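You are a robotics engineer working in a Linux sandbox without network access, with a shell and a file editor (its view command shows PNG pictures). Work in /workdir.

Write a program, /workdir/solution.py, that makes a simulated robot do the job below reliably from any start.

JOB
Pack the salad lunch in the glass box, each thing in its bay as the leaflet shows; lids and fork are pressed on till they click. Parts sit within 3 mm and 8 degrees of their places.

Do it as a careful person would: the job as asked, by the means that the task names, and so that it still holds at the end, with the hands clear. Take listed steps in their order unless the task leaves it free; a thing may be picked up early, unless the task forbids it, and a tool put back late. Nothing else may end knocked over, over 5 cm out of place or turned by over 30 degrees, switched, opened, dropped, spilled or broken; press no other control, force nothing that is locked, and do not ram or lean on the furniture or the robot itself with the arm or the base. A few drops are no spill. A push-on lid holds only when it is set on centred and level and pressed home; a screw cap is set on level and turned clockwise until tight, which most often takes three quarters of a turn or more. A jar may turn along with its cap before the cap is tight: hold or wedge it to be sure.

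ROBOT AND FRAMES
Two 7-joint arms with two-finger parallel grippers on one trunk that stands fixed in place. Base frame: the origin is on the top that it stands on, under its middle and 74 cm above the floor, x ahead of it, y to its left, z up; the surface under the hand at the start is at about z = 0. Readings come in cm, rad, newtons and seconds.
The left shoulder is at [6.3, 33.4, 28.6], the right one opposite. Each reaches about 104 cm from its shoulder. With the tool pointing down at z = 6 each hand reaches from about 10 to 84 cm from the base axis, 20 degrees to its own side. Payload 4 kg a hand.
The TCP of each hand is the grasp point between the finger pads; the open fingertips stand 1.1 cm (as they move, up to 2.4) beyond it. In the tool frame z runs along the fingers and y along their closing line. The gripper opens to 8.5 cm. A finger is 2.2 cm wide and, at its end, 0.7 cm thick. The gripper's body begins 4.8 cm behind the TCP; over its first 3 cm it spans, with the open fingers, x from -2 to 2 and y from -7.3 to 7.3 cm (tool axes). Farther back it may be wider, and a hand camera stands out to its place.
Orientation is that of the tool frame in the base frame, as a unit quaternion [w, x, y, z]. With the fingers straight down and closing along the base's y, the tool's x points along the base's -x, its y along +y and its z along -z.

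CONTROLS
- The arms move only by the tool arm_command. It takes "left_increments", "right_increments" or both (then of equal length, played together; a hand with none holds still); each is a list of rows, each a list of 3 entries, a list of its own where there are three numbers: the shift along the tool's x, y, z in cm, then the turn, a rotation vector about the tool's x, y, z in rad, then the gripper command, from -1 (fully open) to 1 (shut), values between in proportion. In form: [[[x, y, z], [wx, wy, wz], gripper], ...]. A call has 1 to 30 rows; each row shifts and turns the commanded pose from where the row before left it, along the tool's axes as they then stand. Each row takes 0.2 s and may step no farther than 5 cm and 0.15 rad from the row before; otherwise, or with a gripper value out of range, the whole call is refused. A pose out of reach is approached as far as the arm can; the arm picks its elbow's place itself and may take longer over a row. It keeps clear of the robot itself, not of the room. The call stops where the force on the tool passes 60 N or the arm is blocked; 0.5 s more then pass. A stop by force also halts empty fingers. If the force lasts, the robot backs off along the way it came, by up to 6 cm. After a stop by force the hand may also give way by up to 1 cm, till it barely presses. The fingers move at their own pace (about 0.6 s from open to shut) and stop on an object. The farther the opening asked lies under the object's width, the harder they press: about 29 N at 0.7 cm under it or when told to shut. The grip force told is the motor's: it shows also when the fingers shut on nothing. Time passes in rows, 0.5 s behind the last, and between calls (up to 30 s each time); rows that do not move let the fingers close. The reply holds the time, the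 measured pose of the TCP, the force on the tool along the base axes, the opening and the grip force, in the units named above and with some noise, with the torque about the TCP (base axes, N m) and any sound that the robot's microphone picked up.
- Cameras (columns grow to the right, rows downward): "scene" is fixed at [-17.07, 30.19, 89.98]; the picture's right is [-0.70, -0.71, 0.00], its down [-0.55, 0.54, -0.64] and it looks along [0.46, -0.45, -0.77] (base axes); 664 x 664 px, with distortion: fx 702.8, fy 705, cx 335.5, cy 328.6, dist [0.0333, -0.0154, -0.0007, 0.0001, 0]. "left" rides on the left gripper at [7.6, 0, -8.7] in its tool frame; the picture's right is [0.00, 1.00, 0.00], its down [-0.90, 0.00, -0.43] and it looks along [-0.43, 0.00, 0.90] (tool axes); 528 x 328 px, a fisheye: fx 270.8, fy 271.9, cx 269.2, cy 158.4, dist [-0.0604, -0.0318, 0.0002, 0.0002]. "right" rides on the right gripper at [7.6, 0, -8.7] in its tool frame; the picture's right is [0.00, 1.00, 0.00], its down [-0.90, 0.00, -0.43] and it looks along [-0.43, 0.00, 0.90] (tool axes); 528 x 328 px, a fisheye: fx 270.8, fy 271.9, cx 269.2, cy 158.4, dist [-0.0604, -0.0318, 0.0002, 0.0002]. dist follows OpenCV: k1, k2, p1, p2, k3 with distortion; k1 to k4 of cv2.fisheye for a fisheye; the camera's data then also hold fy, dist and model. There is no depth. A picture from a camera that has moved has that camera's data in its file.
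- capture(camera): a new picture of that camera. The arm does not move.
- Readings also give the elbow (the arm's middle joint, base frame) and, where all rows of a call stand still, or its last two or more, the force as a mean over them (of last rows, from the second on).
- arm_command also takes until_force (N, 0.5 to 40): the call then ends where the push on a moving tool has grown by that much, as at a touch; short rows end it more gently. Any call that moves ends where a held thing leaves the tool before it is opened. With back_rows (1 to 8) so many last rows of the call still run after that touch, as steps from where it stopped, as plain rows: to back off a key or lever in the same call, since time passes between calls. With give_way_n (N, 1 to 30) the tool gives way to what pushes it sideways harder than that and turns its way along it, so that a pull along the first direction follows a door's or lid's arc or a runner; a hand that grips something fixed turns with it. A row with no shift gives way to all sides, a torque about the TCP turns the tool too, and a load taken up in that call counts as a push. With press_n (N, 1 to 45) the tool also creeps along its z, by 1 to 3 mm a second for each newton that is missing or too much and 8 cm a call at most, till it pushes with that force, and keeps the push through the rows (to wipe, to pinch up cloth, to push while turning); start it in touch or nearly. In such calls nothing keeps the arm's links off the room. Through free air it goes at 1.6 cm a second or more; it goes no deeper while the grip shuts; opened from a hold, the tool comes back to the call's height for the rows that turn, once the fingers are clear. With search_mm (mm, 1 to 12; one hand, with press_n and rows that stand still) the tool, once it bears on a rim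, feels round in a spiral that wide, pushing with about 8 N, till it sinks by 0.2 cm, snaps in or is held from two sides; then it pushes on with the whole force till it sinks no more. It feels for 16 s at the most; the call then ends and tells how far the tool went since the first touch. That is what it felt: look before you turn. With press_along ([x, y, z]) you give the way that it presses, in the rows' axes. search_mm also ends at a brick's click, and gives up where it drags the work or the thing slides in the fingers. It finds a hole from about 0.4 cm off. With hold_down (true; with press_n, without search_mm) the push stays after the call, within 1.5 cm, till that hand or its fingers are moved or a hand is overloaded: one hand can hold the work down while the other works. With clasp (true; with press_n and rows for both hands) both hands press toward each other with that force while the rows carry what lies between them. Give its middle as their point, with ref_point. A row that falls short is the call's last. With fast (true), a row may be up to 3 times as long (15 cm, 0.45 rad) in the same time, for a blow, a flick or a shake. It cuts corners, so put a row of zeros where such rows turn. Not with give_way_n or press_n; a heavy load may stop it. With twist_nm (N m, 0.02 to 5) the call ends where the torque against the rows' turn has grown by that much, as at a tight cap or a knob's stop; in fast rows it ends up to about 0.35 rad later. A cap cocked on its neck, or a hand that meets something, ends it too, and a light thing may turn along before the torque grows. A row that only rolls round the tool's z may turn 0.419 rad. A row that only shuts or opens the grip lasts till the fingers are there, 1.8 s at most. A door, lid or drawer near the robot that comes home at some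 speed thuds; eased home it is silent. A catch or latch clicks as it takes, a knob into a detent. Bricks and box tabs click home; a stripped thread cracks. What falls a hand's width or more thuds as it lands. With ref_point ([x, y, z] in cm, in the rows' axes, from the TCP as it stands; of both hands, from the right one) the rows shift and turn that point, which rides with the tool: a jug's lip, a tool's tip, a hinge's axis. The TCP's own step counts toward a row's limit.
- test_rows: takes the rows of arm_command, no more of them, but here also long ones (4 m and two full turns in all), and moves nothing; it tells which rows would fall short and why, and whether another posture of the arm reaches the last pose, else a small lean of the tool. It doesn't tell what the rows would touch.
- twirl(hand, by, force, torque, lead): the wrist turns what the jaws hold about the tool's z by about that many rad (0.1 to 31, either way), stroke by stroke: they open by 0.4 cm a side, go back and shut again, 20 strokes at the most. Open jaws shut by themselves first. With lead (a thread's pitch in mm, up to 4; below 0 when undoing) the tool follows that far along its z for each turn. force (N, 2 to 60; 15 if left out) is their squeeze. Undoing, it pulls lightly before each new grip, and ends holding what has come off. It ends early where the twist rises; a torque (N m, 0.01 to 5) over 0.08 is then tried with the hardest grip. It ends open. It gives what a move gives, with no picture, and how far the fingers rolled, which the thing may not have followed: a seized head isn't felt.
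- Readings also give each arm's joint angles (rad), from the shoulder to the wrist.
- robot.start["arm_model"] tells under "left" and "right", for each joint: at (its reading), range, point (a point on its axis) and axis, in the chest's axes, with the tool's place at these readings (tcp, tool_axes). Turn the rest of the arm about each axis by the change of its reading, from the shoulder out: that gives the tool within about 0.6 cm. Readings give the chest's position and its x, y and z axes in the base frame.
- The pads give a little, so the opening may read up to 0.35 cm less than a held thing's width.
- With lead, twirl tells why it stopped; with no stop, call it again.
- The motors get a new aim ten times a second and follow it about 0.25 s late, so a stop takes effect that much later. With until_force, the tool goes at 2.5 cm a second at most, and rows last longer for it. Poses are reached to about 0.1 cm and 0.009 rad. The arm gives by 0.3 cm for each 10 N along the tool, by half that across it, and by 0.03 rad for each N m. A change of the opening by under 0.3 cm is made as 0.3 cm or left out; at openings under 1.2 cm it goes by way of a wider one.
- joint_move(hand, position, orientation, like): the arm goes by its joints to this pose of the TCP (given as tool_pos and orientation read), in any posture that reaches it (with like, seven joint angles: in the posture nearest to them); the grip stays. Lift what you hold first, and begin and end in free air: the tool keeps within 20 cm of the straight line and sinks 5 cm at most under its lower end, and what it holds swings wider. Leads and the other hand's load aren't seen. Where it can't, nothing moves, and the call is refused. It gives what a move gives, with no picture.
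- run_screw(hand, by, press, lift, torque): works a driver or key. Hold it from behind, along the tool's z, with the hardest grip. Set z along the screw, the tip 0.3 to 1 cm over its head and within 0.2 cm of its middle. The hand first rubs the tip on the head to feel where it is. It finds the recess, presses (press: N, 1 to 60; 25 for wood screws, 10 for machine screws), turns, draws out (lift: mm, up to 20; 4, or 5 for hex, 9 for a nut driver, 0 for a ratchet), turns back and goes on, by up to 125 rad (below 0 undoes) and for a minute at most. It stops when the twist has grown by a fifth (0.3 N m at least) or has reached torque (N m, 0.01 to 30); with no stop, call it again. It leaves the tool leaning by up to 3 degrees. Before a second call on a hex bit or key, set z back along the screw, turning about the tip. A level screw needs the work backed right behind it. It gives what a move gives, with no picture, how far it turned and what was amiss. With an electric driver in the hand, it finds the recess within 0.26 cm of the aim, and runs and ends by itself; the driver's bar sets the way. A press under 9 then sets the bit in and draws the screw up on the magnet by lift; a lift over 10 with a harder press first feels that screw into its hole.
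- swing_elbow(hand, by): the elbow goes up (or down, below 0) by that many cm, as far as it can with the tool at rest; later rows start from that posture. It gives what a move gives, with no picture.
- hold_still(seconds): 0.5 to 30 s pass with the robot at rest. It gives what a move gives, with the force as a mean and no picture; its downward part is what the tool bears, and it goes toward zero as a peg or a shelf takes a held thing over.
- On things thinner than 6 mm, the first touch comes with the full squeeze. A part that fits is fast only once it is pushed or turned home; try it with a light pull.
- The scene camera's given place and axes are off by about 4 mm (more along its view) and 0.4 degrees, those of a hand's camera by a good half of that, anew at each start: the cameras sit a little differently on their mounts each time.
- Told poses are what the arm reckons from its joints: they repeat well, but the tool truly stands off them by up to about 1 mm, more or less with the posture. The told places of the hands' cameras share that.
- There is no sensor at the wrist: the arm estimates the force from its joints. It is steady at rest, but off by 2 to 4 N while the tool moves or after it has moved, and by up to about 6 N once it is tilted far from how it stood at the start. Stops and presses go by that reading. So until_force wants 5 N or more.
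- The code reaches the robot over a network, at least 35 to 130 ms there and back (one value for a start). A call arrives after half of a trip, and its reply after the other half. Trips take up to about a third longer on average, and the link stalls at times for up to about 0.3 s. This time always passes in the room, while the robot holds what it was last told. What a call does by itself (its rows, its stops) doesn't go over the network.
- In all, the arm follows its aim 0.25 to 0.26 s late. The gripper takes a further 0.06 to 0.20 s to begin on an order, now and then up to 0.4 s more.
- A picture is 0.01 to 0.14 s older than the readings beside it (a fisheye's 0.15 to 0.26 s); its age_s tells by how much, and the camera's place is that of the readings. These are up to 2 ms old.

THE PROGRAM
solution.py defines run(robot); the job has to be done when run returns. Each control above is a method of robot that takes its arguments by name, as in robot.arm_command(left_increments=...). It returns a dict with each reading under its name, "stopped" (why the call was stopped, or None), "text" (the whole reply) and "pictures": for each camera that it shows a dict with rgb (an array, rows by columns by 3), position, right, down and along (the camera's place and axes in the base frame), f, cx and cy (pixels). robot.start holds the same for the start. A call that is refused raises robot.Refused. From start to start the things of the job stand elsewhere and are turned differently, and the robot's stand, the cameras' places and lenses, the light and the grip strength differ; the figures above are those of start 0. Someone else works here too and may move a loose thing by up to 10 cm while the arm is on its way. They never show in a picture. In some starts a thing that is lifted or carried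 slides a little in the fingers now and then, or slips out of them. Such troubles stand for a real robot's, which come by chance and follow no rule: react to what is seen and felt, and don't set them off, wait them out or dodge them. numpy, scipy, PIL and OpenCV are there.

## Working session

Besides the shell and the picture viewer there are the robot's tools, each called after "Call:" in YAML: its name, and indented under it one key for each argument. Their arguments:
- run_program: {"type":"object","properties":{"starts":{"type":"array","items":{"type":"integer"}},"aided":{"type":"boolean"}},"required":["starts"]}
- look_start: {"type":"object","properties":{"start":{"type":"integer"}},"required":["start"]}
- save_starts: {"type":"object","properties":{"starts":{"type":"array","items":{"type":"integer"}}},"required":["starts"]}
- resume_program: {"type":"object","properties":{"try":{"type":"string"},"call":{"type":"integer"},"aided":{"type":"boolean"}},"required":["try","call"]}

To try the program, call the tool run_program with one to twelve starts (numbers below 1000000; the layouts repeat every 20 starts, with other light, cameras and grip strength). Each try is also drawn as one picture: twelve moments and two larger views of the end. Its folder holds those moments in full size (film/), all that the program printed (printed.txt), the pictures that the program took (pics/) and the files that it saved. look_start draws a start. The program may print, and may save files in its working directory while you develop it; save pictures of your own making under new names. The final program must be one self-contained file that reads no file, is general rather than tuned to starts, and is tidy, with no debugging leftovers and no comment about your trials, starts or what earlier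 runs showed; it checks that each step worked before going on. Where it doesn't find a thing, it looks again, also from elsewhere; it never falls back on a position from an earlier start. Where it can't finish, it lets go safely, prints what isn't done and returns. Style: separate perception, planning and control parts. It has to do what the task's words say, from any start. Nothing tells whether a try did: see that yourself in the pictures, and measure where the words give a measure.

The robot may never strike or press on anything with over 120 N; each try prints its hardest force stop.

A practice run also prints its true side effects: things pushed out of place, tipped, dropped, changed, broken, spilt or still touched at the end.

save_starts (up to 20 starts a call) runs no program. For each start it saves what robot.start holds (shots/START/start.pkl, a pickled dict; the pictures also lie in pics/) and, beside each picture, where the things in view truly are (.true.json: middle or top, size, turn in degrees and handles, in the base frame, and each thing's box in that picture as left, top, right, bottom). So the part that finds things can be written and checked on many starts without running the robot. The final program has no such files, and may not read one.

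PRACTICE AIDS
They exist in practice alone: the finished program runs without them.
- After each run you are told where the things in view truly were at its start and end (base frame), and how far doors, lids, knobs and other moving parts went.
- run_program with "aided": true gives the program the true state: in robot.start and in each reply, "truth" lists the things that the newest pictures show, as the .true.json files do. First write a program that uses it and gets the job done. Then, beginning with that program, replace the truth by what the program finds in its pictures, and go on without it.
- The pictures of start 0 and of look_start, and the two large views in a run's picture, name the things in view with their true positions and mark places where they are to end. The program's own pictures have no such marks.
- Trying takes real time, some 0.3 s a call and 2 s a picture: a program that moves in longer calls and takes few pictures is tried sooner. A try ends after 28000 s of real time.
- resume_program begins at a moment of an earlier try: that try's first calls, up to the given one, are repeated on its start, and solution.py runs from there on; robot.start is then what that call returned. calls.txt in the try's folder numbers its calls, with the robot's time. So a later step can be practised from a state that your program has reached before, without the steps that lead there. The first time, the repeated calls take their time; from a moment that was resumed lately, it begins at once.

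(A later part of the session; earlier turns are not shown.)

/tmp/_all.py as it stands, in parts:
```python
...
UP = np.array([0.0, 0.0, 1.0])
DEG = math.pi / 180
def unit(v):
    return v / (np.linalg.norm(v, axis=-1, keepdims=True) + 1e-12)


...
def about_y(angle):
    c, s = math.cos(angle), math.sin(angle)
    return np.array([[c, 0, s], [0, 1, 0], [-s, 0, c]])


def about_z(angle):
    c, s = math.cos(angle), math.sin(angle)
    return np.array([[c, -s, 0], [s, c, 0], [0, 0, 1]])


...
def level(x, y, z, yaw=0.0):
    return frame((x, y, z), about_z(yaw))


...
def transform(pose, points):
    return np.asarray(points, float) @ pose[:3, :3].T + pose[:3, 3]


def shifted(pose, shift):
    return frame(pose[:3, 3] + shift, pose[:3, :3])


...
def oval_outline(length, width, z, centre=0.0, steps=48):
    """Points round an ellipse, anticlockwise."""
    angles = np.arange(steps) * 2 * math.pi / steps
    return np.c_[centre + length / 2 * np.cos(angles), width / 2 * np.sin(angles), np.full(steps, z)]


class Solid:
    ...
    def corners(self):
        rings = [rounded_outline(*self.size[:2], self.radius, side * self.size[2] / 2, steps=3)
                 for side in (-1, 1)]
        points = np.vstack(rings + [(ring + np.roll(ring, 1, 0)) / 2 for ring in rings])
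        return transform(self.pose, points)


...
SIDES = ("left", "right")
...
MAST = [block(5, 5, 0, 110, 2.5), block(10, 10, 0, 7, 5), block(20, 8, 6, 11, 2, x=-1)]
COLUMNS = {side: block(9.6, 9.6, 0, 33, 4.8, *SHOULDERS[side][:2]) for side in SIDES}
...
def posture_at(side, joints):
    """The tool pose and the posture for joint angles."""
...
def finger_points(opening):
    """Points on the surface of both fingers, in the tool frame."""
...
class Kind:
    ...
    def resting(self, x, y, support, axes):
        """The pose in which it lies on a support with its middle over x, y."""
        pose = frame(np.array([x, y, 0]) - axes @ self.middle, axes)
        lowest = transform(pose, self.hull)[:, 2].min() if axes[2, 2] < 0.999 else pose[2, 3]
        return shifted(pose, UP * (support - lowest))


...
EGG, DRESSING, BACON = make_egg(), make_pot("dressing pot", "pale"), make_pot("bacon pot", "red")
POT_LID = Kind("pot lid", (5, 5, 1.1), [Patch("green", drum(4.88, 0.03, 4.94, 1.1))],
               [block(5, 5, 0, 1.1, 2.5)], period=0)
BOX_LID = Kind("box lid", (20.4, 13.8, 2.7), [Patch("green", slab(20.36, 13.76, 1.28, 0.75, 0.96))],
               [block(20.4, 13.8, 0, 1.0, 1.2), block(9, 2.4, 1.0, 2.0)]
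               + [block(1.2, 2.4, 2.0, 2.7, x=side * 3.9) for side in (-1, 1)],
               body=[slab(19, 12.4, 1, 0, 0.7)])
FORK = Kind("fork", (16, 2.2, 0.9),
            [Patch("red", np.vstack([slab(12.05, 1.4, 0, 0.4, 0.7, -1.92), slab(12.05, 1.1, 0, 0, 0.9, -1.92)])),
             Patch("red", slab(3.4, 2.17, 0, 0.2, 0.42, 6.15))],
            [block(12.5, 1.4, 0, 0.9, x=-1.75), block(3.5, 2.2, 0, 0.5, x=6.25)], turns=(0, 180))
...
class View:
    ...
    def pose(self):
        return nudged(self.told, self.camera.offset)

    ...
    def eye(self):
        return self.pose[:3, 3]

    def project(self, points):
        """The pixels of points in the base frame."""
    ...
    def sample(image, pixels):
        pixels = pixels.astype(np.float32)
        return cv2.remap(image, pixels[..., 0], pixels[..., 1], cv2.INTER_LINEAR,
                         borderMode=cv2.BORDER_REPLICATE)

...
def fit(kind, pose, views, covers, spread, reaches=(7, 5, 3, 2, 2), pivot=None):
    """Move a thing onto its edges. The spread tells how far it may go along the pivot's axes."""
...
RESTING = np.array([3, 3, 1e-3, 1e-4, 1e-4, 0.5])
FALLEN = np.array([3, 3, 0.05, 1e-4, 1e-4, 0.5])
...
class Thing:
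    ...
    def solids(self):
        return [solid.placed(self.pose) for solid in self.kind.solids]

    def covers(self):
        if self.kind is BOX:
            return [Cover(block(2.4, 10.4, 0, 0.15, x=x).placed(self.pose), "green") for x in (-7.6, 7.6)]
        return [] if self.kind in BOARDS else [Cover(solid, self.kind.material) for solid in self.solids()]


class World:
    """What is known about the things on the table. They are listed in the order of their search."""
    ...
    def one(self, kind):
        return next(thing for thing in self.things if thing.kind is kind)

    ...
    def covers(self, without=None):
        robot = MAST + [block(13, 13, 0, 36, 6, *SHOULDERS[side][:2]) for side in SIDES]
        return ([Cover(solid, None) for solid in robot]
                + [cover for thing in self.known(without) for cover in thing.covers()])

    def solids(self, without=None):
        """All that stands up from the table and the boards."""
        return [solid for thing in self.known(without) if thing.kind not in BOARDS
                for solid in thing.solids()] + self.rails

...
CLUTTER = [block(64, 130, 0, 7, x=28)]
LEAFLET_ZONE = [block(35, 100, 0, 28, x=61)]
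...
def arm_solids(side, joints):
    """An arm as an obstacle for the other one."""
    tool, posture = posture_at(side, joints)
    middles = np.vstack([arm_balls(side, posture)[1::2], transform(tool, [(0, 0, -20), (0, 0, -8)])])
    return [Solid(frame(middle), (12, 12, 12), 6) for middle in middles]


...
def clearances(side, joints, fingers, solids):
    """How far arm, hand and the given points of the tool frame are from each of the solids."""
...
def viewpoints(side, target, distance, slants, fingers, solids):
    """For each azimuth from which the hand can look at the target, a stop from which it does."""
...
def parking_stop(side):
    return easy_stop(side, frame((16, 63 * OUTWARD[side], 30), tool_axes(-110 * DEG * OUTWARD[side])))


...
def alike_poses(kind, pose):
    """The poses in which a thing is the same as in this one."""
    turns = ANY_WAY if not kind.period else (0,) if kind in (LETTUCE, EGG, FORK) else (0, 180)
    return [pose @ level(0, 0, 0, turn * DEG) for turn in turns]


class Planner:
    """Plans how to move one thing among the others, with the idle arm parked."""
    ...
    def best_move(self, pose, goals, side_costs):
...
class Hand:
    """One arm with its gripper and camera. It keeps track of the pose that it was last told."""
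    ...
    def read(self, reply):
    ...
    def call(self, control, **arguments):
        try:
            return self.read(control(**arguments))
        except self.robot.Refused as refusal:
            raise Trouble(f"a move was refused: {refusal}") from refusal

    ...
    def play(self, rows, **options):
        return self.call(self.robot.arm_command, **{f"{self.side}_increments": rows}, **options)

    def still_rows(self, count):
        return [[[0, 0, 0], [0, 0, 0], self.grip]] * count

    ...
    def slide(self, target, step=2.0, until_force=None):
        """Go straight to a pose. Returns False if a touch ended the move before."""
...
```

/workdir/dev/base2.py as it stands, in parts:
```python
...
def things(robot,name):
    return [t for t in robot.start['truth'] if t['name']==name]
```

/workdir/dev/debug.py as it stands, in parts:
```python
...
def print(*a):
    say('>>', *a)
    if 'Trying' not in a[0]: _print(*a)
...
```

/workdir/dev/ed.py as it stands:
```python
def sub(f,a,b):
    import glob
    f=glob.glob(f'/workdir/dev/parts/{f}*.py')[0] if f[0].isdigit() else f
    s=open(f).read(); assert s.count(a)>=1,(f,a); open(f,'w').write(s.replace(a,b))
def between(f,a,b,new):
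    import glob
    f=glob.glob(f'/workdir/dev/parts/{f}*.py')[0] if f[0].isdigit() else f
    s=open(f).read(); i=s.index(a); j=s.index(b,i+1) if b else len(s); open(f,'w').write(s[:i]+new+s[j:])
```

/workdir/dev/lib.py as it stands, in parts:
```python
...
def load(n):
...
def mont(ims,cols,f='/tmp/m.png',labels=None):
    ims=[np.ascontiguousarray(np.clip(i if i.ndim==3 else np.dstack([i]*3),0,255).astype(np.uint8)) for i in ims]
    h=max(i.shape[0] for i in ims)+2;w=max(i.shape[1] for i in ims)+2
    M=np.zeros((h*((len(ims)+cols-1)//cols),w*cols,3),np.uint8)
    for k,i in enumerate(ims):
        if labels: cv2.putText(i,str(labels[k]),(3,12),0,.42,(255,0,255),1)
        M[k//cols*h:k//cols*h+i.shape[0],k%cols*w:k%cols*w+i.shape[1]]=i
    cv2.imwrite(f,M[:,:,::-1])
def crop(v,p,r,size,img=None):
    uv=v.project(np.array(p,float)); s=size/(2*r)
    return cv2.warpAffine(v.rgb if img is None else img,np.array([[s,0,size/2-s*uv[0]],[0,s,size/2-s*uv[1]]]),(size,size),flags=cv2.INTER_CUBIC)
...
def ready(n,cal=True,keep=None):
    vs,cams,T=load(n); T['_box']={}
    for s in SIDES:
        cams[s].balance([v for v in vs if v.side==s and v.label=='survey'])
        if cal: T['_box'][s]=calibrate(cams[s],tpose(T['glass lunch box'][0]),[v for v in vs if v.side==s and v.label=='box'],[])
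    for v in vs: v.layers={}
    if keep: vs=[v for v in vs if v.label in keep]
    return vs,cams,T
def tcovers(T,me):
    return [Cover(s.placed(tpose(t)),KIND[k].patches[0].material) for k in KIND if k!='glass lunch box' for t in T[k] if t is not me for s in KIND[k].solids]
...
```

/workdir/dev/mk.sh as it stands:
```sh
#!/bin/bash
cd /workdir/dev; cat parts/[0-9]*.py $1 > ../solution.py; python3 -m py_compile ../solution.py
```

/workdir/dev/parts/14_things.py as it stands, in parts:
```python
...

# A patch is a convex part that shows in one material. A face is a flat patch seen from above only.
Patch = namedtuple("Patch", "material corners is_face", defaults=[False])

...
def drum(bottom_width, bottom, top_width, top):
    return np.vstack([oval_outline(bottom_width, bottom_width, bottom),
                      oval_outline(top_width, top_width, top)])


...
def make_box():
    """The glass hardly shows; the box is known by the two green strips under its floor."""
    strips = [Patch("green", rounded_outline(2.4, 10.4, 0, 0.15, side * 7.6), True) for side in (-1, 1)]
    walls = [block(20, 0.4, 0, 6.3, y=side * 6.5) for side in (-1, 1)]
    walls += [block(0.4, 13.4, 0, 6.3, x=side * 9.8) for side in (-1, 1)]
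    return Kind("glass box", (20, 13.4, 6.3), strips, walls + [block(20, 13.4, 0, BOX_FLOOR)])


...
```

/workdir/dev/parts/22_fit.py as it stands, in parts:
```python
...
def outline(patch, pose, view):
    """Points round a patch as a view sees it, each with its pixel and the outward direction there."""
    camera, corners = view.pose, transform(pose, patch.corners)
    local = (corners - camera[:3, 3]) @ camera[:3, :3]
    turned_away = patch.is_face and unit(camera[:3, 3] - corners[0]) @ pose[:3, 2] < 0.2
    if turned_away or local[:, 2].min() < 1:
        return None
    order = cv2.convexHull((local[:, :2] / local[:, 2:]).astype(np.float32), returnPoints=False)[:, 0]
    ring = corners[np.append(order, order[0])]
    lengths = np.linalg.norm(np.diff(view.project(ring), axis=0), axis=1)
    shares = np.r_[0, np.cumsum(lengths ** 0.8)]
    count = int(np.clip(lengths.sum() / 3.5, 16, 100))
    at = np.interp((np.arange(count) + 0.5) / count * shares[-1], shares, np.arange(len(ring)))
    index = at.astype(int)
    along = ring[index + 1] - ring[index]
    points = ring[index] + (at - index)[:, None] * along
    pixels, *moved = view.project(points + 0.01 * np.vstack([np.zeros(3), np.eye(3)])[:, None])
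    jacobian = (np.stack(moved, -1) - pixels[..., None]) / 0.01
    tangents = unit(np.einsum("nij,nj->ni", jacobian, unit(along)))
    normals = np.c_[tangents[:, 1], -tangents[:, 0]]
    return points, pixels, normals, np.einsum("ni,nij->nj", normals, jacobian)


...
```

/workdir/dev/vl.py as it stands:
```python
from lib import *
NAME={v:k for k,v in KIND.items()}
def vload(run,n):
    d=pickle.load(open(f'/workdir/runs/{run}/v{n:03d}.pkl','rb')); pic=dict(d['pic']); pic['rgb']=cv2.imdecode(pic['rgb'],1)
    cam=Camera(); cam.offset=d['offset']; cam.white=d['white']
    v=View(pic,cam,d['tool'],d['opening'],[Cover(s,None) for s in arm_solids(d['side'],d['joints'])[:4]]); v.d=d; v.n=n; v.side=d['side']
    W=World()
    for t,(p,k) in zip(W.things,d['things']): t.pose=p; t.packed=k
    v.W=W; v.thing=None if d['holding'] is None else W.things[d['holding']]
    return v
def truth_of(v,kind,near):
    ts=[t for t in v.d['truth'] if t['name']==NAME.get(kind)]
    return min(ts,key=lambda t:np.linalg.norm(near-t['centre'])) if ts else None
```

Call:
resume_program:
  try: "runs/017_start12"
  call: 451
  aided: true

```text
start 12: the program ran to its end; ended at 899 s after 18 calls; force stops 0; side effects: lunch bacon lid is still touched; picture: runs/018_start12/film.png
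truly, at the start (base frame, cm): glass lunch box middle [22.8, 12.9, 3.2], turned -178.0 degrees; long divider middle [34.8, 47.7, 3.6], turned -2.0 degrees; short divider middle [34.6, 42.4, 3.6], turned -2.0 degrees; short divider middle [34.4, 37.1, 3.6], turned -2.0 degrees; lettuce chunk middle [43.0, 25.7, 3.1], turned 42.0 degrees; boiled egg half middle [24.8, 27.1, 2.3], turned -99.0 degrees; dressing pot middle [40.8, -1.3, 2.3], turned -20.0 degrees; bacon pot middle [22.7, -13.6, 2.9], turned -90.0 degrees; pot lid middle [7.6, -21.6, 0.6], turned 157.0 degrees; pot lid middle [22.7, -29.7, 1.8], turned -90.0 degrees; lunch box lid middle [38.1, -19.3, 2.6], turned 88.0 degrees; travel fork middle [24.2, 42.4, 1.7], turned -90.0 degrees; lunch leaflet middle [60.0, 12.7, 13.3], turned -90.0 degrees; prep board middle [32.4, 37.3, 1.1], turned -92.0 degrees; prep board middle [31.5, -18.1, 0.6], turned -90.0 degrees
truly, at the end (base frame, cm): glass lunch box middle [22.8, 12.9, 3.2], turned -178.0 degrees; long divider middle [22.8, 12.9, 3.1], turned -88.0 degrees; short divider middle [17.9, 12.7, 3.1], turned 2.0 degrees; short divider middle [27.7, 13.1, 3.1], turned 2.0 degrees; lettuce chunk middle [27.8, 9.9, 2.6], turned -178.0 degrees; boiled egg half middle [27.4, 16.4, 1.8], turned -178.0 degrees; dressing pot middle [18.0, 9.6, 2.4], turned -80.0 degrees; bacon pot middle [17.8, 16.0, 2.4], turned 161.0 degrees; pot lid middle [18.0, 9.6, 3.9], turned 51.0 degrees; pot lid middle [17.8, 16.0, 5.0], turned -39.0 degrees; lunch box lid middle [38.1, -19.3, 2.6], turned 88.0 degrees; travel fork middle [24.2, 42.4, 1.7], turned -90.0 degrees; prep board middle [32.4, 37.3, 1.1], turned -92.0 degrees; prep board middle [31.5, -18.1, 0.6],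 turned -90.0 degrees; lunch leaflet middle [60.0, 12.7, 13.3], turned -90.0 degrees
start [17.84 15.87  5.91] [ 1.2 -0.6  2.4] 4.96 [] [('bacon', [17.8, 16.0, 2.4], 0), ('pot l', [17.8, 16.0, 4.0], 0)]
press 10 [17.85 15.85  5.88] [ 0.9  0.  10.4] 4.96 [] 
press 15 [17.86 15.82  5.86] [ 0.5  0.3 16.4] 4.96 [] 
press 19 [17.88 15.8   5.83] [ 0.6  0.4 19.4] 4.96 [] 
press 23 [17.88 15.77  5.73] [ 1.5  0.1 19.3] 4.96 [] 
press 27 [17.88 15.74  5.22] [ 2.2 -0.4 17.5] 4.96 [] 
wait [17.89 15.71  5.18] [ 2.2 -0.6 16.3] 4.96 [] [('bacon', [17.8, 16.0, 2.4], 0), ('pot l', [17.8, 15.9, 3.9], 0)]
wait [17.88 15.72  5.18] [ 1.8 -0.6 16.3] 4.96 [] [('bacon', [17.8, 16.0, 2.4], 0), ('pot l', [17.8, 15.9, 3.9], 0)]
open [17.88 15.72  5.21] [-0.2 -0.3  0.8] 5.64 [] [('bacon', [17.8, 16.0, 2.4], 0), ('pot l', [17.8, 15.9, 4.0], 0)]
close [17.88 15.72  5.23] [-0.2 -0.4  1. ] 4.92 [] [('bacon', [17.8, 16.0, 2.4], 0), ('pot l', [17.8, 16.0, 4.0], 0)]
lift [17.88 15.82  6.19] [ 0.  -1.4 -1.7] 4.92 [] [('bacon', [17.8, 16.0, 2.4], 0), ('pot l', [17.8, 16.0, 5.0], 0)]
```

```bash
cd /workdir/dev; cat > x1.py <<'E'
np.set_printoptions(precision=2, suppress=True)
def run(robot):
    h=Hand(robot,'left'); h.grip=1.0; print(robot.start['text'][-200:])
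    def st(tag,r=None,pic=False):
        if r is None: r=h.call(robot.hold_still,seconds=.5)
        s=''
        if pic:
            c=robot.capture(camera='left'); s=[(t['name'][:5],t['centre'],t['tilt']) for t in c['truth'] if t['name'] in('pot lid','bacon pot') and t['centre'][1]>13]
        print(tag,h.pose[:3,3],np.array(r['left_force']),h.opening,[l for l in r['text'].split('\n') if l.startswith('heard')],s)
    st('start',pic=True)
    h.grip=1; st('close',h.play(h.still_rows(2)),pic=True)
    h.aim=h.pose; h.slide(shifted(h.pose,UP*1.5),.3); st('lift',pic=True)
E
./mk.sh x1.py
```

```text
(no output)
```

Call:
resume_program:
  try: "runs/017_start12"
  call: 457
  aided: true

```text
start 12: the program ran to its end; ended at 894 s after 7 calls; force stops 0; side effects: lunch bacon lid is still touched; picture: runs/019_start12/film.png
truly, at the start (base frame, cm): glass lunch box middle [22.8, 12.9, 3.2], turned -178.0 degrees; long divider middle [34.8, 47.7, 3.6], turned -2.0 degrees; short divider middle [34.6, 42.4, 3.6], turned -2.0 degrees; short divider middle [34.4, 37.1, 3.6], turned -2.0 degrees; lettuce chunk middle [43.0, 25.7, 3.1], turned 42.0 degrees; boiled egg half middle [24.8, 27.1, 2.3], turned -99.0 degrees; dressing pot middle [40.8, -1.3, 2.3], turned -20.0 degrees; bacon pot middle [22.7, -13.6, 2.9], turned -90.0 degrees; pot lid middle [7.6, -21.6, 0.6], turned 157.0 degrees; pot lid middle [22.7, -29.7, 1.8], turned -90.0 degrees; lunch box lid middle [38.1, -19.3, 2.6], turned 88.0 degrees; travel fork middle [24.2, 42.4, 1.7], turned -90.0 degrees; lunch leaflet middle [60.0, 12.7, 13.3], turned -90.0 degrees; prep board middle [32.4, 37.3, 1.1], turned -92.0 degrees; prep board middle [31.5, -18.1, 0.6], turned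 -90.0 degrees
truly, at the end (base frame, cm): glass lunch box middle [22.8, 12.9, 3.2], turned -178.0 degrees; long divider middle [22.8, 12.9, 3.1], turned -88.0 degrees; short divider middle [17.9, 12.7, 3.1], turned 2.0 degrees; short divider middle [27.7, 13.1, 3.1], turned 2.0 degrees; lettuce chunk middle [27.8, 9.9, 2.6], turned -178.0 degrees; boiled egg half middle [27.4, 16.4, 1.8], turned -178.0 degrees; dressing pot middle [18.0, 9.6, 2.4], turned -80.0 degrees; bacon pot middle [17.8, 16.1, 3.3], turned 162.0 degrees; pot lid middle [18.0, 9.6, 3.9], turned 51.0 degrees; pot lid middle [17.8, 16.0, 4.8], turned -38.0 degrees; lunch box lid middle [38.1, -19.3, 2.6], turned 88.0 degrees; travel fork middle [24.2, 42.4, 1.7], turned -90.0 degrees; prep board middle [32.4, 37.3, 1.1], turned -92.0 degrees; prep board middle [31.5, -18.1, 0.6], turned -90.0 degrees; lunch leaflet middle [60.0, 12.7, 13.3], turned -90.0 degrees
bow: [6.4, -34.9, 70.59]
left joints allow a turn about the tool's z of: [4.712, -4.538]
chest position: [0.02, -0.0, 28.57]
chest axes: [[1.0, 0.0, 0.0], [0.0, 1.0, 0.0], [0.0, 0.0, 1.0]]
heard: snap
start [17.87 15.74  5.38] [ 0.8 -0.4  1.1] 5.64 [] [('bacon', [17.8, 16.0, 2.4], 0), ('pot l', [17.8, 15.9, 4.0], 0)]
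close [17.87 15.74  5.39] [ 0.7 -0.3  1.2] 4.96 [] [('bacon', [17.8, 16.0, 2.4], 0), ('pot l', [17.8, 15.9, 4.0], 0)]
lift [17.85 15.83  6.24] [-0.8  0.3 -1. ] 4.96 [] [('bacon', [17.8, 16.1, 3.3], 0), ('pot l', [17.8, 16.0, 4.8], 0)]
```

```bash
cd /workdir/dev; head -5 ../runs/017_start13/log.txt | cut -c1-200; grep -B3 -m1 "cannot look" ../runs/017_start8/log.txt | cut -c1-150; cat > t18.py <<'E'
from vl import *
s=pickle.load(open('/workdir/shots/2/start.pkl','rb'))
J={k:np.array(s[k+'_joint angles']) for k in SIDES}; print(J)
sol=CLUTTER+MAST+list(COLUMNS.values())+LEAFLET_ZONE+arm_solids('right',J['right']); F=finger_points(8.5)[::3]
st=parking_stop('left'); print(st.posture.joints)
for a in np.linspace(0,1,8):
    j=J['left']+a*(st.posture.joints-J['left']); print(posture_at('left',j)[0][:3,3].round(0),clearances('left',j,F,sol)[:7].round(1))
for run,kind in (('017_start8',FORK),('017_start9',POT_LID)):
    v=vload(run,len(glob.glob(f'/workdir/runs/{run}/v*.pkl'))); W=v.W; print(v.side)
    for th in W.things:
        if th.kind is kind:
            for side in SIDES:
                o='left' if side=='right' else 'right'
                sol=CLUTTER+MAST+list(COLUMNS.values())+[q for q in W.solids() if q.corners()[:,2].max()>7]+arm_solids(o,parking_stop(o).posture.joints)
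                print(th.middle,side,[len(viewpoints(side,th.middle,d,(24,34,14),F,sol)) for d in (22,26,31)], Planner(W,th).best_move(th.pose,alike_poses(kind,W.one(BOX_LID if kind is FORK else DRESSING).pose@level(0,0,2.0 if kind is FORK else 2.6)),{side:0}) is not None)
ims=[]
for n in (1,2,4,5,7,8,9,10):
    v=vload('017_start13',n); ims.append(cv2.resize(v.rgb,(396,246)))
mont(ims,4)
E
python3 t18.py
```

```text
#54 ready [array([-0.1 , -0.14,  0.11,  0.  , -0.  , -0.  ]), array([-0.14,  0.12, -0.67, -0.  ,  0.  ,  0.  ])]
#61 measure long divider True [17, 18] (0.66, 182) [28.21 40.7   3.6 ] err [ 0.01 -0.    0.  ] y-0 t0/0
#61 plan long divider left final cost 0.4+0.2+0.0 lean 0/0 open 2.3/1.5 0.0s
#69   grip True 0.31 26.3 last look 19 (0.57, 100) err [-0.03 -0.    0.  ] y-0 t0/0
#77   held 21 0.63 37 slid (0.63, 37) moved [0. 0. 0.] [0. 0. 0.] err [ 0.09 -0.02  0.02] y0 t0/0
#460   press True [23.43 13.31  9.33]
#460   let go off [-0.03 -0.03 -0.03] 2.4 28.7
#469 measure box lid True [96, 97] (0.82, 200) [23.49 13.34  7.15] err [-0.01  0.04  0.05] y-0 t0/0
#471 >> Trying again, since the hand cannot look at that place.
{'left': array([-0.997,  0.639, -1.604,  1.709,  0.642,  1.48 ,  2.457]), 'right': array([ 0.361,  0.387, -0.293,  1.365,  0.112,  1.405,  2.489])}
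[-1.249  0.042 -0.     1.843  0.     1.256  0.027]
[44. 34. 29.] [20.5 34.9 45.7 42.9  4.5 64.8 -0.5]
[41. 40. 26.] [17.7 33.9 45.5 42.7  4.7 64.  -1.3]
[38. 45. 25.] [16.2 32.9 45.2 42.5  5.  63.2 -0.8]
[35. 50. 25.] [15.8 31.7 44.9 42.1  5.3 62.3  1.3]
[30. 54. 25.] [16.4 30.5 44.4 41.6  5.7 61.3  4.4]
[26. 58. 26.] [17.9 29.3 43.8 41.   6.  60.2  9.7]
[21. 61. 28.] [19.7 28.  43.2 40.4  6.3 59.1 18.7]
[16. 63. 30.] [21.9 26.7 42.4 39.6  6.4 57.9 24.5]
left
[23.3   42.78   1.612] left [18, 18, 18] True
[23.3   42.78   1.612] right [2, 2, 2] True
left
[ 23.055 -49.666   1.75 ] left [0, 0, 0] True
[ 23.055 -49.666   1.75 ] right [18, 18, 18] True
[ 19.043 -42.208   1.69 ] left [2, 2, 1] True
[ 19.043 -42.208   1.69 ] right [10, 15, 15] True
```

View /tmp/m.png

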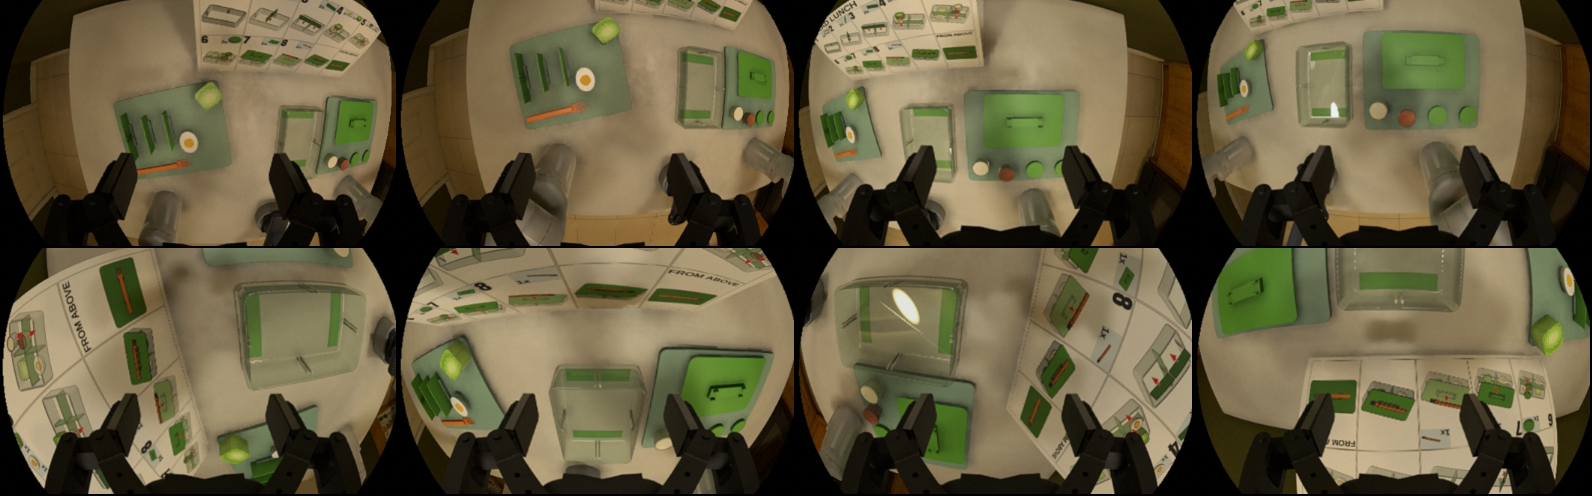

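```bash
cd /workdir/dev; cat > t18.py <<'E'
from vl import *
ims=[];L=[]
for k in (0,1):
  for run,n in (('017_start7',21),('017_start7',35),('017_start12',47),('017_start11',44),('017_start12',54)):
    v=vload(run,n-1+k); ims.append(np.clip(v.rgb[:,110:430]*1.4,0,255)); L.append(f'{run[-7:]} {n-1+k}')
mont(ims,5,labels=L)
E
python3 t18.py
```

```text
(no output)
```

View /tmp/m.png

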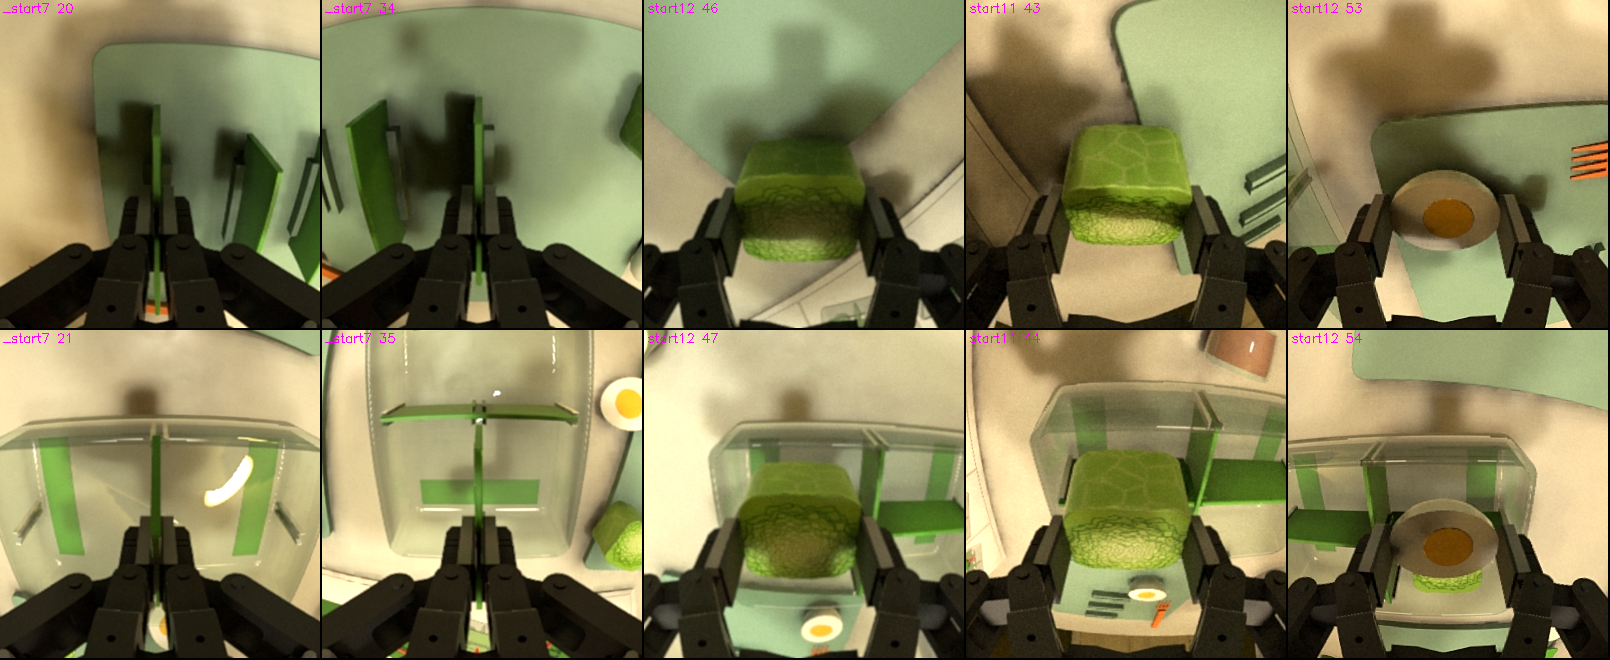

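```bash
cd /workdir/dev; for r in 015_start4 017_start14; do grep -m3 "measure dressing" ../runs/$r/log.txt | cut -c1-120; done; grep -m3 "measure bacon" ../runs/017_start11/log.txt | cut -c1-120; cat > lying.py <<'E'
from vl import *
def lying_sets():
    out=[]
    for run,kind in (('015_start4',DRESSING),('016_start4',DRESSING),('017_start14',DRESSING),('017_start11',BACON)):
        V=[]
        for f in sorted(glob.glob(f'/workdir/runs/{run}/v*.pkl')):
            d=pickle.load(open(f,'rb')); ts=[t for t in d['truth'] if t['name']==NAME[kind] and t['tilt']==86]
            if not ts or 'locate' not in d['caller']: continue
            v=vload(run,int(f[-7:-4]))
            if np.linalg.norm(v.project(np.array(ts[0]['centre']))-[269,118])<30: V.append(v); t=ts[0]
        out.append((run,kind,V,t,V[-1].W.covers(V[-1].W.one(kind))))
    for n,kind in ((4,DRESSING),(14,DRESSING),(11,BACON)):
        vs,cams,T=ready(n,True,[NAME[kind]]); t=T[NAME[kind]][0]; out.append((f'd{n}',kind,vs,t,tcovers(T,t)))
    return out
def tp(kind,t,flip=0): return kind.resting(*t['centre'][:2],0,about_z((t['yaw']+90+180*flip)*DEG)@about_y(86*DEG))
if __name__=='__main__':
    ims=[];L=[]
    for run,kind,V,t,c in lying_sets()[:4]:
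        p=tp(kind,t)
        for v in V[:4]:
            im=crop(v,t['centre'],48,300).astype(float); im=np.clip((im-im.mean((0,1)))*2.2+130,0,255).astype(np.uint8)
            q=(v.project(transform(p,(0,0,4.6)))-v.project(np.array(t['centre'])))*300/96+150; cv2.circle(im,tuple(q.astype(int)),5,(255,0,255),-1); ims.append(im); L.append(run)
    mont(ims,4,labels=L)
E
python3 lying.py
```

```text
#249 measure dressing pot True [52, 53] (0.59, 134) [25.09 -5.22  2.13] err [-0.11 -0.32  0.03] y0 t86/86
#249 measure dressing pot True [53] (0.6, 84) [25.12 -5.24  2.05] err [-0.08 -0.34 -0.05] y0 t86/86
#255 measure dressing pot True [52, 53, 54, 55] (0.57, 227) [25.21 -5.01  2.17] err [ 0.01 -0.11  0.07] y0 t86/86
#294 measure bacon pot True [61, 62] (0.63, 134) [33.24  0.29  2.17] err [ 0.14 -0.11  0.07] y-0 t86/86
#294 measure bacon pot True [62] (0.63, 85) [33.23  0.26  2.08] err [ 0.13 -0.14 -0.02] y-0 t86/86
#300 measure bacon pot True [61, 62, 63, 64] (0.66, 226) [33.23  0.3   2.17] err [ 0.13 -0.1   0.07] y-0 t86/86grep: ../runs/015_start4/log.txt: No such file or directory
```

View /tmp/m.png

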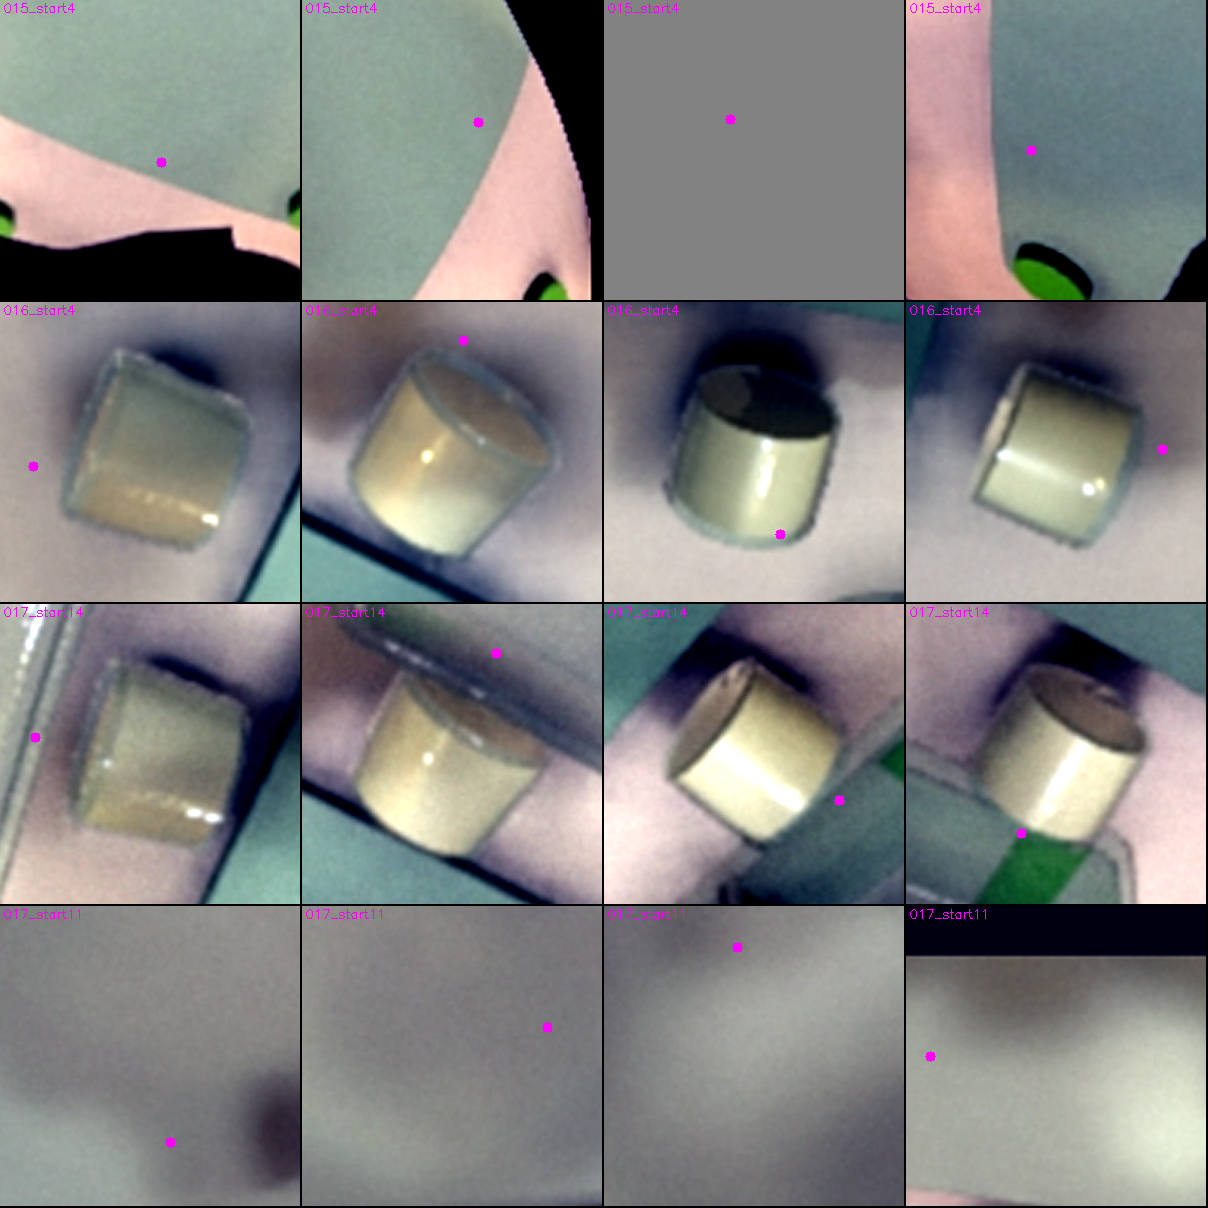

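```bash
cd /workdir/dev; cat > t18.py <<'E'
from vl import *
for run,kind in (('015_start4',DRESSING),('016_start4',DRESSING),('017_start14',DRESSING),('017_start11',BACON)):
    last=None
    for f in sorted(glob.glob(f'/workdir/runs/{run}/v*.pkl')):
        d=pickle.load(open(f,'rb')); W=World(); i=W.things.index(W.one(kind)); p=d['things'][i][0]
        ts=[t for t in d['truth'] if t['name']==NAME[kind]]
        if p is None or not ts: continue
        if d['holding']==i: p=d['tool']@d['held']
        cur=(ts[0]['tilt'],ts[0]['yaw'],tuple(p[:3,2].round(1).tolist()))
        if cur!=last: print(run,f[-7:-4],cur,ts[0]['centre'],d['holding']==i)
        last=cur
        if ts[0]['tilt'] in (0,180): break
E
python3 t18.py
```

```text
015_start4 017 (86, 25.0, (-0.1, -1.0, -0.0)) [37.8, -4.0, 2.1] False
015_start4 062 (86, 25.0, (0.1, 1.0, -0.0)) [37.8, -4.0, 2.1] False
015_start4 063 (86, -35.0, (0.9, 0.4, -0.0)) [24.1, -19.9, 5.2] True
015_start4 066 (86, -35.0, (0.9, 0.4, 0.1)) [24.0, -20.0, 3.3] False
015_start4 068 (86, -35.0, (-0.9, -0.4, -0.0)) [24.0, -20.0, 3.3] False
015_start4 069 (86, 146.0, (0.9, 0.4, -0.0)) [24.0, -20.0, 5.3] True
015_start4 070 (86, 145.0, (0.9, 0.4, -0.0)) [24.1, -19.9, 3.3] False
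015_start4 074 (86, 145.0, (-0.9, -0.4, 0.1)) [24.1, -19.9, 3.3] False
015_start4 075 (2, 172.0, (-0.0, -0.0, 1.0)) [24.2, -20.0, 4.5] True
015_start4 076 (0, 172.0, (0.0, 0.0, 1.0)) [24.3, -20.0, 2.9] False
016_start4 017 (86, 25.0, (0.1, 1.0, 0.1)) [37.8, -4.0, 2.1] False
016_start4 062 (86, 25.0, (-0.0, -1.0, 0.1)) [37.8, -4.0, 2.1] False
016_start4 071 (170, 39.0, (-0.0, -0.0, 1.0)) [38.0, -4.0, 3.4] True
016_start4 072 (180, 41.0, (0.0, 0.0, 1.0)) [36.8, -4.8, 1.7] False
017_start14 017 (86, 9.0, (0.0, 1.0, 0.1)) [25.2, -4.9, 2.1] False
017_start14 056 (86, 9.0, (-0.0, -1.0, 0.1)) [25.2, -4.9, 2.1] False
017_start14 057 (85, 9.0, (-0.0, -1.0, 0.1)) [25.2, -4.9, 2.1] True
017_start14 058 (172, -62.0, (0.0, 0.0, 1.0)) [40.1, -41.9, 3.1] True
017_start14 059 (180, -63.0, (0.0, 0.0, 1.0)) [40.0, -41.9, 1.7] False
017_start11 017 (86, -27.0, (-0.0, 1.0, 0.1)) [33.1, 0.4, 2.1] False
017_start11 031 (86, -27.0, (-0.1, 1.0, 0.1)) [33.1, 0.4, 2.1] False
017_start11 038 (86, -27.0, (-0.0, 1.0, 0.1)) [33.1, 0.4, 2.1] False
017_start11 047 (86, -27.0, (-0.1, 1.0, 0.1)) [33.1, 0.4, 2.1] False
017_start11 056 (86, -27.0, (-0.0, 1.0, 0.1)) [33.1, 0.4, 2.1] False
017_start11 063 (86, -27.0, (-0.1, 1.0, 0.1)) [33.1, 0.4, 2.1] False
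017_start11 066 (86, -35.0, (-0.1, 1.0, 0.1)) [33.2, 0.4, 2.1] True
017_start11 067 (86, -33.0, (-0.1, 1.0, 0.1)) [34.3, -7.7, 4.8] True
017_start11 068 (86, -75.0, (-0.1, 1.0, 0.1)) [33.9, -7.8, 3.3] False
017_start11 070 (86, -75.0, (-0.0, 1.0, 0.1)) [33.9, -7.8, 3.3] False
017_start11 073 (86, -99.0, (-0.1, 1.0, 0.1)) [34.0, -7.8, 3.4] True
017_start11 074 (1, -61.0, (0.0, -0.0, 1.0)) [34.0, -8.0, 4.4] True
017_start11 075 (0, -60.0, (0.0, 0.0, 1.0)) [34.1, -8.1, 2.9] False
```

```bash
cd /workdir/dev; python3 - <<'E'
s=open('lying.py').read()
s=s.replace("and t['tilt']==86]","and t['tilt']==86 and t['centre'][2]<2.5]").replace("def tp(kind,t,flip=0): return kind.resting(*t['centre'][:2],0,about_z((t['yaw']+90+180*flip)*DEG)@about_y(86*DEG))","def tp(kind,t,flip=0): return kind.resting(*t['centre'][:2],0,about_z((90+180*flip)*DEG)@about_y(86*DEG))")
open('lying.py','w').write(s)
E
cat > t18.py <<'E'
from lying import *
ims=[];L=[]
for run,kind,V,t,c in lying_sets():
    V=V[:4]; p=tp(kind,t)
    for _ in range(2): p=fit(kind,p,V,c,FALLEN).pose
    f=tp(kind,t,1)
    for _ in range(2): f=fit(kind,f,V,c,FALLEN).pose
    print(run,len(V),[round(fit(kind,q,V,c,FALLEN,(2,)).score,2) for q in (p,f)],transform(p,kind.middle)-t['centre'],transform(f,kind.middle)-t['centre'])
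    for v in V:
        mid=transform(p,kind.middle); ax=p[:3,2]; s=unit(v.eye-mid); r=unit(s-(s@ax)*ax); b=np.cross(ax,r)
        zs=np.arange(-2.8,2.8,.03); an=np.linspace(-1.2,1.2,70)
        P=mid+zs[None,:,None]*ax+2.0*(np.cos(an)[:,None,None]*r+np.sin(an)[:,None,None]*b)
        im=v.sample(v.rgb.astype(np.float32),v.project(P))/v.camera.white; im=im/im[:,60:130].mean()*130
        g=im.mean(2,keepdims=True); im=np.clip(g+(im-g)*2.0,0,255)
        ims.append(im); L.append(f'{run[-7:]} {s@ax:.2f}')
mont(ims,8,labels=L)
E
python3 t18.py
```

```text
015_start4 4 [0.51, 0.42] [ 0.066 -0.043  0.142] [ 0.066  0.025 -0.162]
016_start4 4 [0.53, 0.42] [-0.052 -0.3   -0.012] [0.042 0.009 0.006]
017_start14 4 [0.57, 0.46] [-0.102 -0.317  0.011] [-0.033 -0.102  0.06 ]
017_start11 4 [0.66, 0.42] [ 0.131 -0.098  0.067] [0.106 0.17  0.089]
d4 2 [0.65, 0.43] [ 0.047 -0.285  0.131] [ 0.032 -0.281 -0.081]
d14 2 [0.54, 0.4] [ 0.1   -0.284  0.17 ] [ 0.07  -0.273 -0.002]
d11 2 [0.61, 0.44] [ 0.118 -0.088  0.071] [0.068 0.239 0.093]
```

View /tmp/m.png

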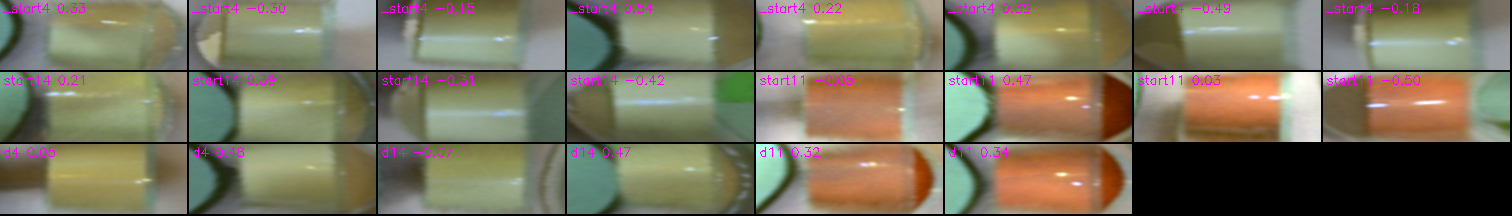

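```bash
cd /workdir/dev; python3 - <<'E'
from ed import *
sub('14','''# A patch is a convex part that shows in one material. A face is a flat patch seen from above only.
Patch = namedtuple("Patch", "material corners is_face", defaults=[False])''','''# A patch is a convex part that shows in one material. A flat one faces up (1) or down (-1).
Patch = namedtuple("Patch", "material corners facing", defaults=[0])''')
sub('22','patch.is_face and unit(camera[:3, 3] - corners[0]) @ pose[:3, 2] < 0.2','patch.facing and patch.facing * unit(camera[:3, 3] - corners[0]) @ pose[:3, 2] < 0.2')
s=open('parts/14_things.py').read().replace('), True)','), 1)'); open('parts/14_things.py','w').write(s)
E
cat > t18.py <<'E'
from lying import *
S=[(k,V[:4],tp(k,t),c) for r,k,V,t,c in lying_sets()]
U=[]
for run,ns in (('016_start4',(72,73)),('016_start4',(78,79)),('016_start4',(82,83)),('017_start14',(59,60)),('017_start14',(64,65))):
    V=[vload(run,n) for n in ns]; t=truth_of(V[0],DRESSING,np.zeros(3)); U.append((DRESSING,V,DRESSING.resting(*t['centre'][:2],round(t['centre'][2]-1.7,1),about_y(math.pi)),V[0].W.covers(V[0].W.one(DRESSING))))
def setm(a,za,b,zb,d0,z0,d1,z1):
    for k in (BACON,DRESSING): k.fallen_patches=[Patch(k.material,oval_outline(a,a,za),1),Patch(k.material,oval_outline(b,b,zb),-1),Patch('glass',drum(d0,z0,d1,z1))]
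def sc(x,S):
    setm(*x); return np.mean([fit(k,p,V,c,(.02,.02,.01,1e-4,1e-4,.1),(3,2,2)).score for k,V,p,c in S])
def tune(x,S):
  x=np.array(x); best=sc(x,S)
  for st in (.08,.08,.04):
    for i in range(8):
        for sg in (1,-1):
            while True:
                y=x.copy(); y[i]+=sg*st; v=sc(y,S)
                if v<=best+.001: break
                x,best=y,v
  print(x,best); setm(*x); return x
def rep():
  for k,V,p,c in S+U:
    m=transform(p,k.middle); f=k.resting(*m[:2],0,about_z(math.pi)@p[:3,:3]) if p[2,2]>-.5 else k.resting(*m[:2],m[2]-1.7,np.eye(3)); R=[]
    for q in (p,f):
        for _ in range(2): q=fit(k,q,V,c,FALLEN if p[2,2]>-.5 else RESTING); s_=q.score; q=q.pose
        R.append((round(s_,2),(transform(q,k.middle)-m).round(1).tolist()))
    print(R[0][0],R[1][0],R[0][1],end=' | ')
  print()
x=tune([4,3.2,3.75,.1,3.75,.1,4.02,3.2],S); rep(); tune(x,U); rep()
E
python3 t18.py
```

```text
[4.12 3.2  4.07 0.06 3.99 0.02 4.18 3.2 ] 0.4889513459085219
0.51 0.45 [0.1, -0.1, 0.0] | 0.49 0.49 [-0.0, 0.0, -0.1] | 0.49 0.32 [-0.0, -0.0, -0.2] | 0.42 0.42 [0.0, -0.1, 0.1] | 0.66 0.45 [-0.1, 0.1, 0.0] | 0.48 0.42 [0.0, -0.1, -0.3] | 0.48 0.52 [0.2, -0.1, 0.0] | 0.53 0.62 [0.0, -0.1, 0.0] | 0.54 0.58 [0.0, -0.0, 0.0] | 0.5 0.56 [-0.1, -0.1, -0.0] | 0.49 0.51 [-0.2, -0.0, -0.0] | 0.41 0.52 [-0.2, 0.0, -0.0] | 
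[4.12 3.2  4.15 0.14 4.07 0.02 4.34 3.2 ] 0.5422064859799746
0.48 0.41 [0.1, -0.1, -0.1] | 0.56 0.43 [0.0, 0.1, 0.0] | 0.47 0.35 [0.0, -0.1, -0.3] | 0.36 0.41 [0.2, -0.1, -0.0] | 0.68 0.46 [-0.0, 0.1, 0.0] | 0.48 0.45 [0.0, -0.1, -0.3] | 0.47 0.5 [0.1, -0.1, -0.1] | 0.69 0.62 [0.0, -0.0, 0.0] | 0.64 0.58 [0.0, 0.0, -0.0] | 0.43 0.56 [-0.0, -0.1, -0.0] | 0.53 0.51 [-0.1, -0.1, -0.0] | 0.39 0.52 [-0.2, 0.1, -0.0] | 
```

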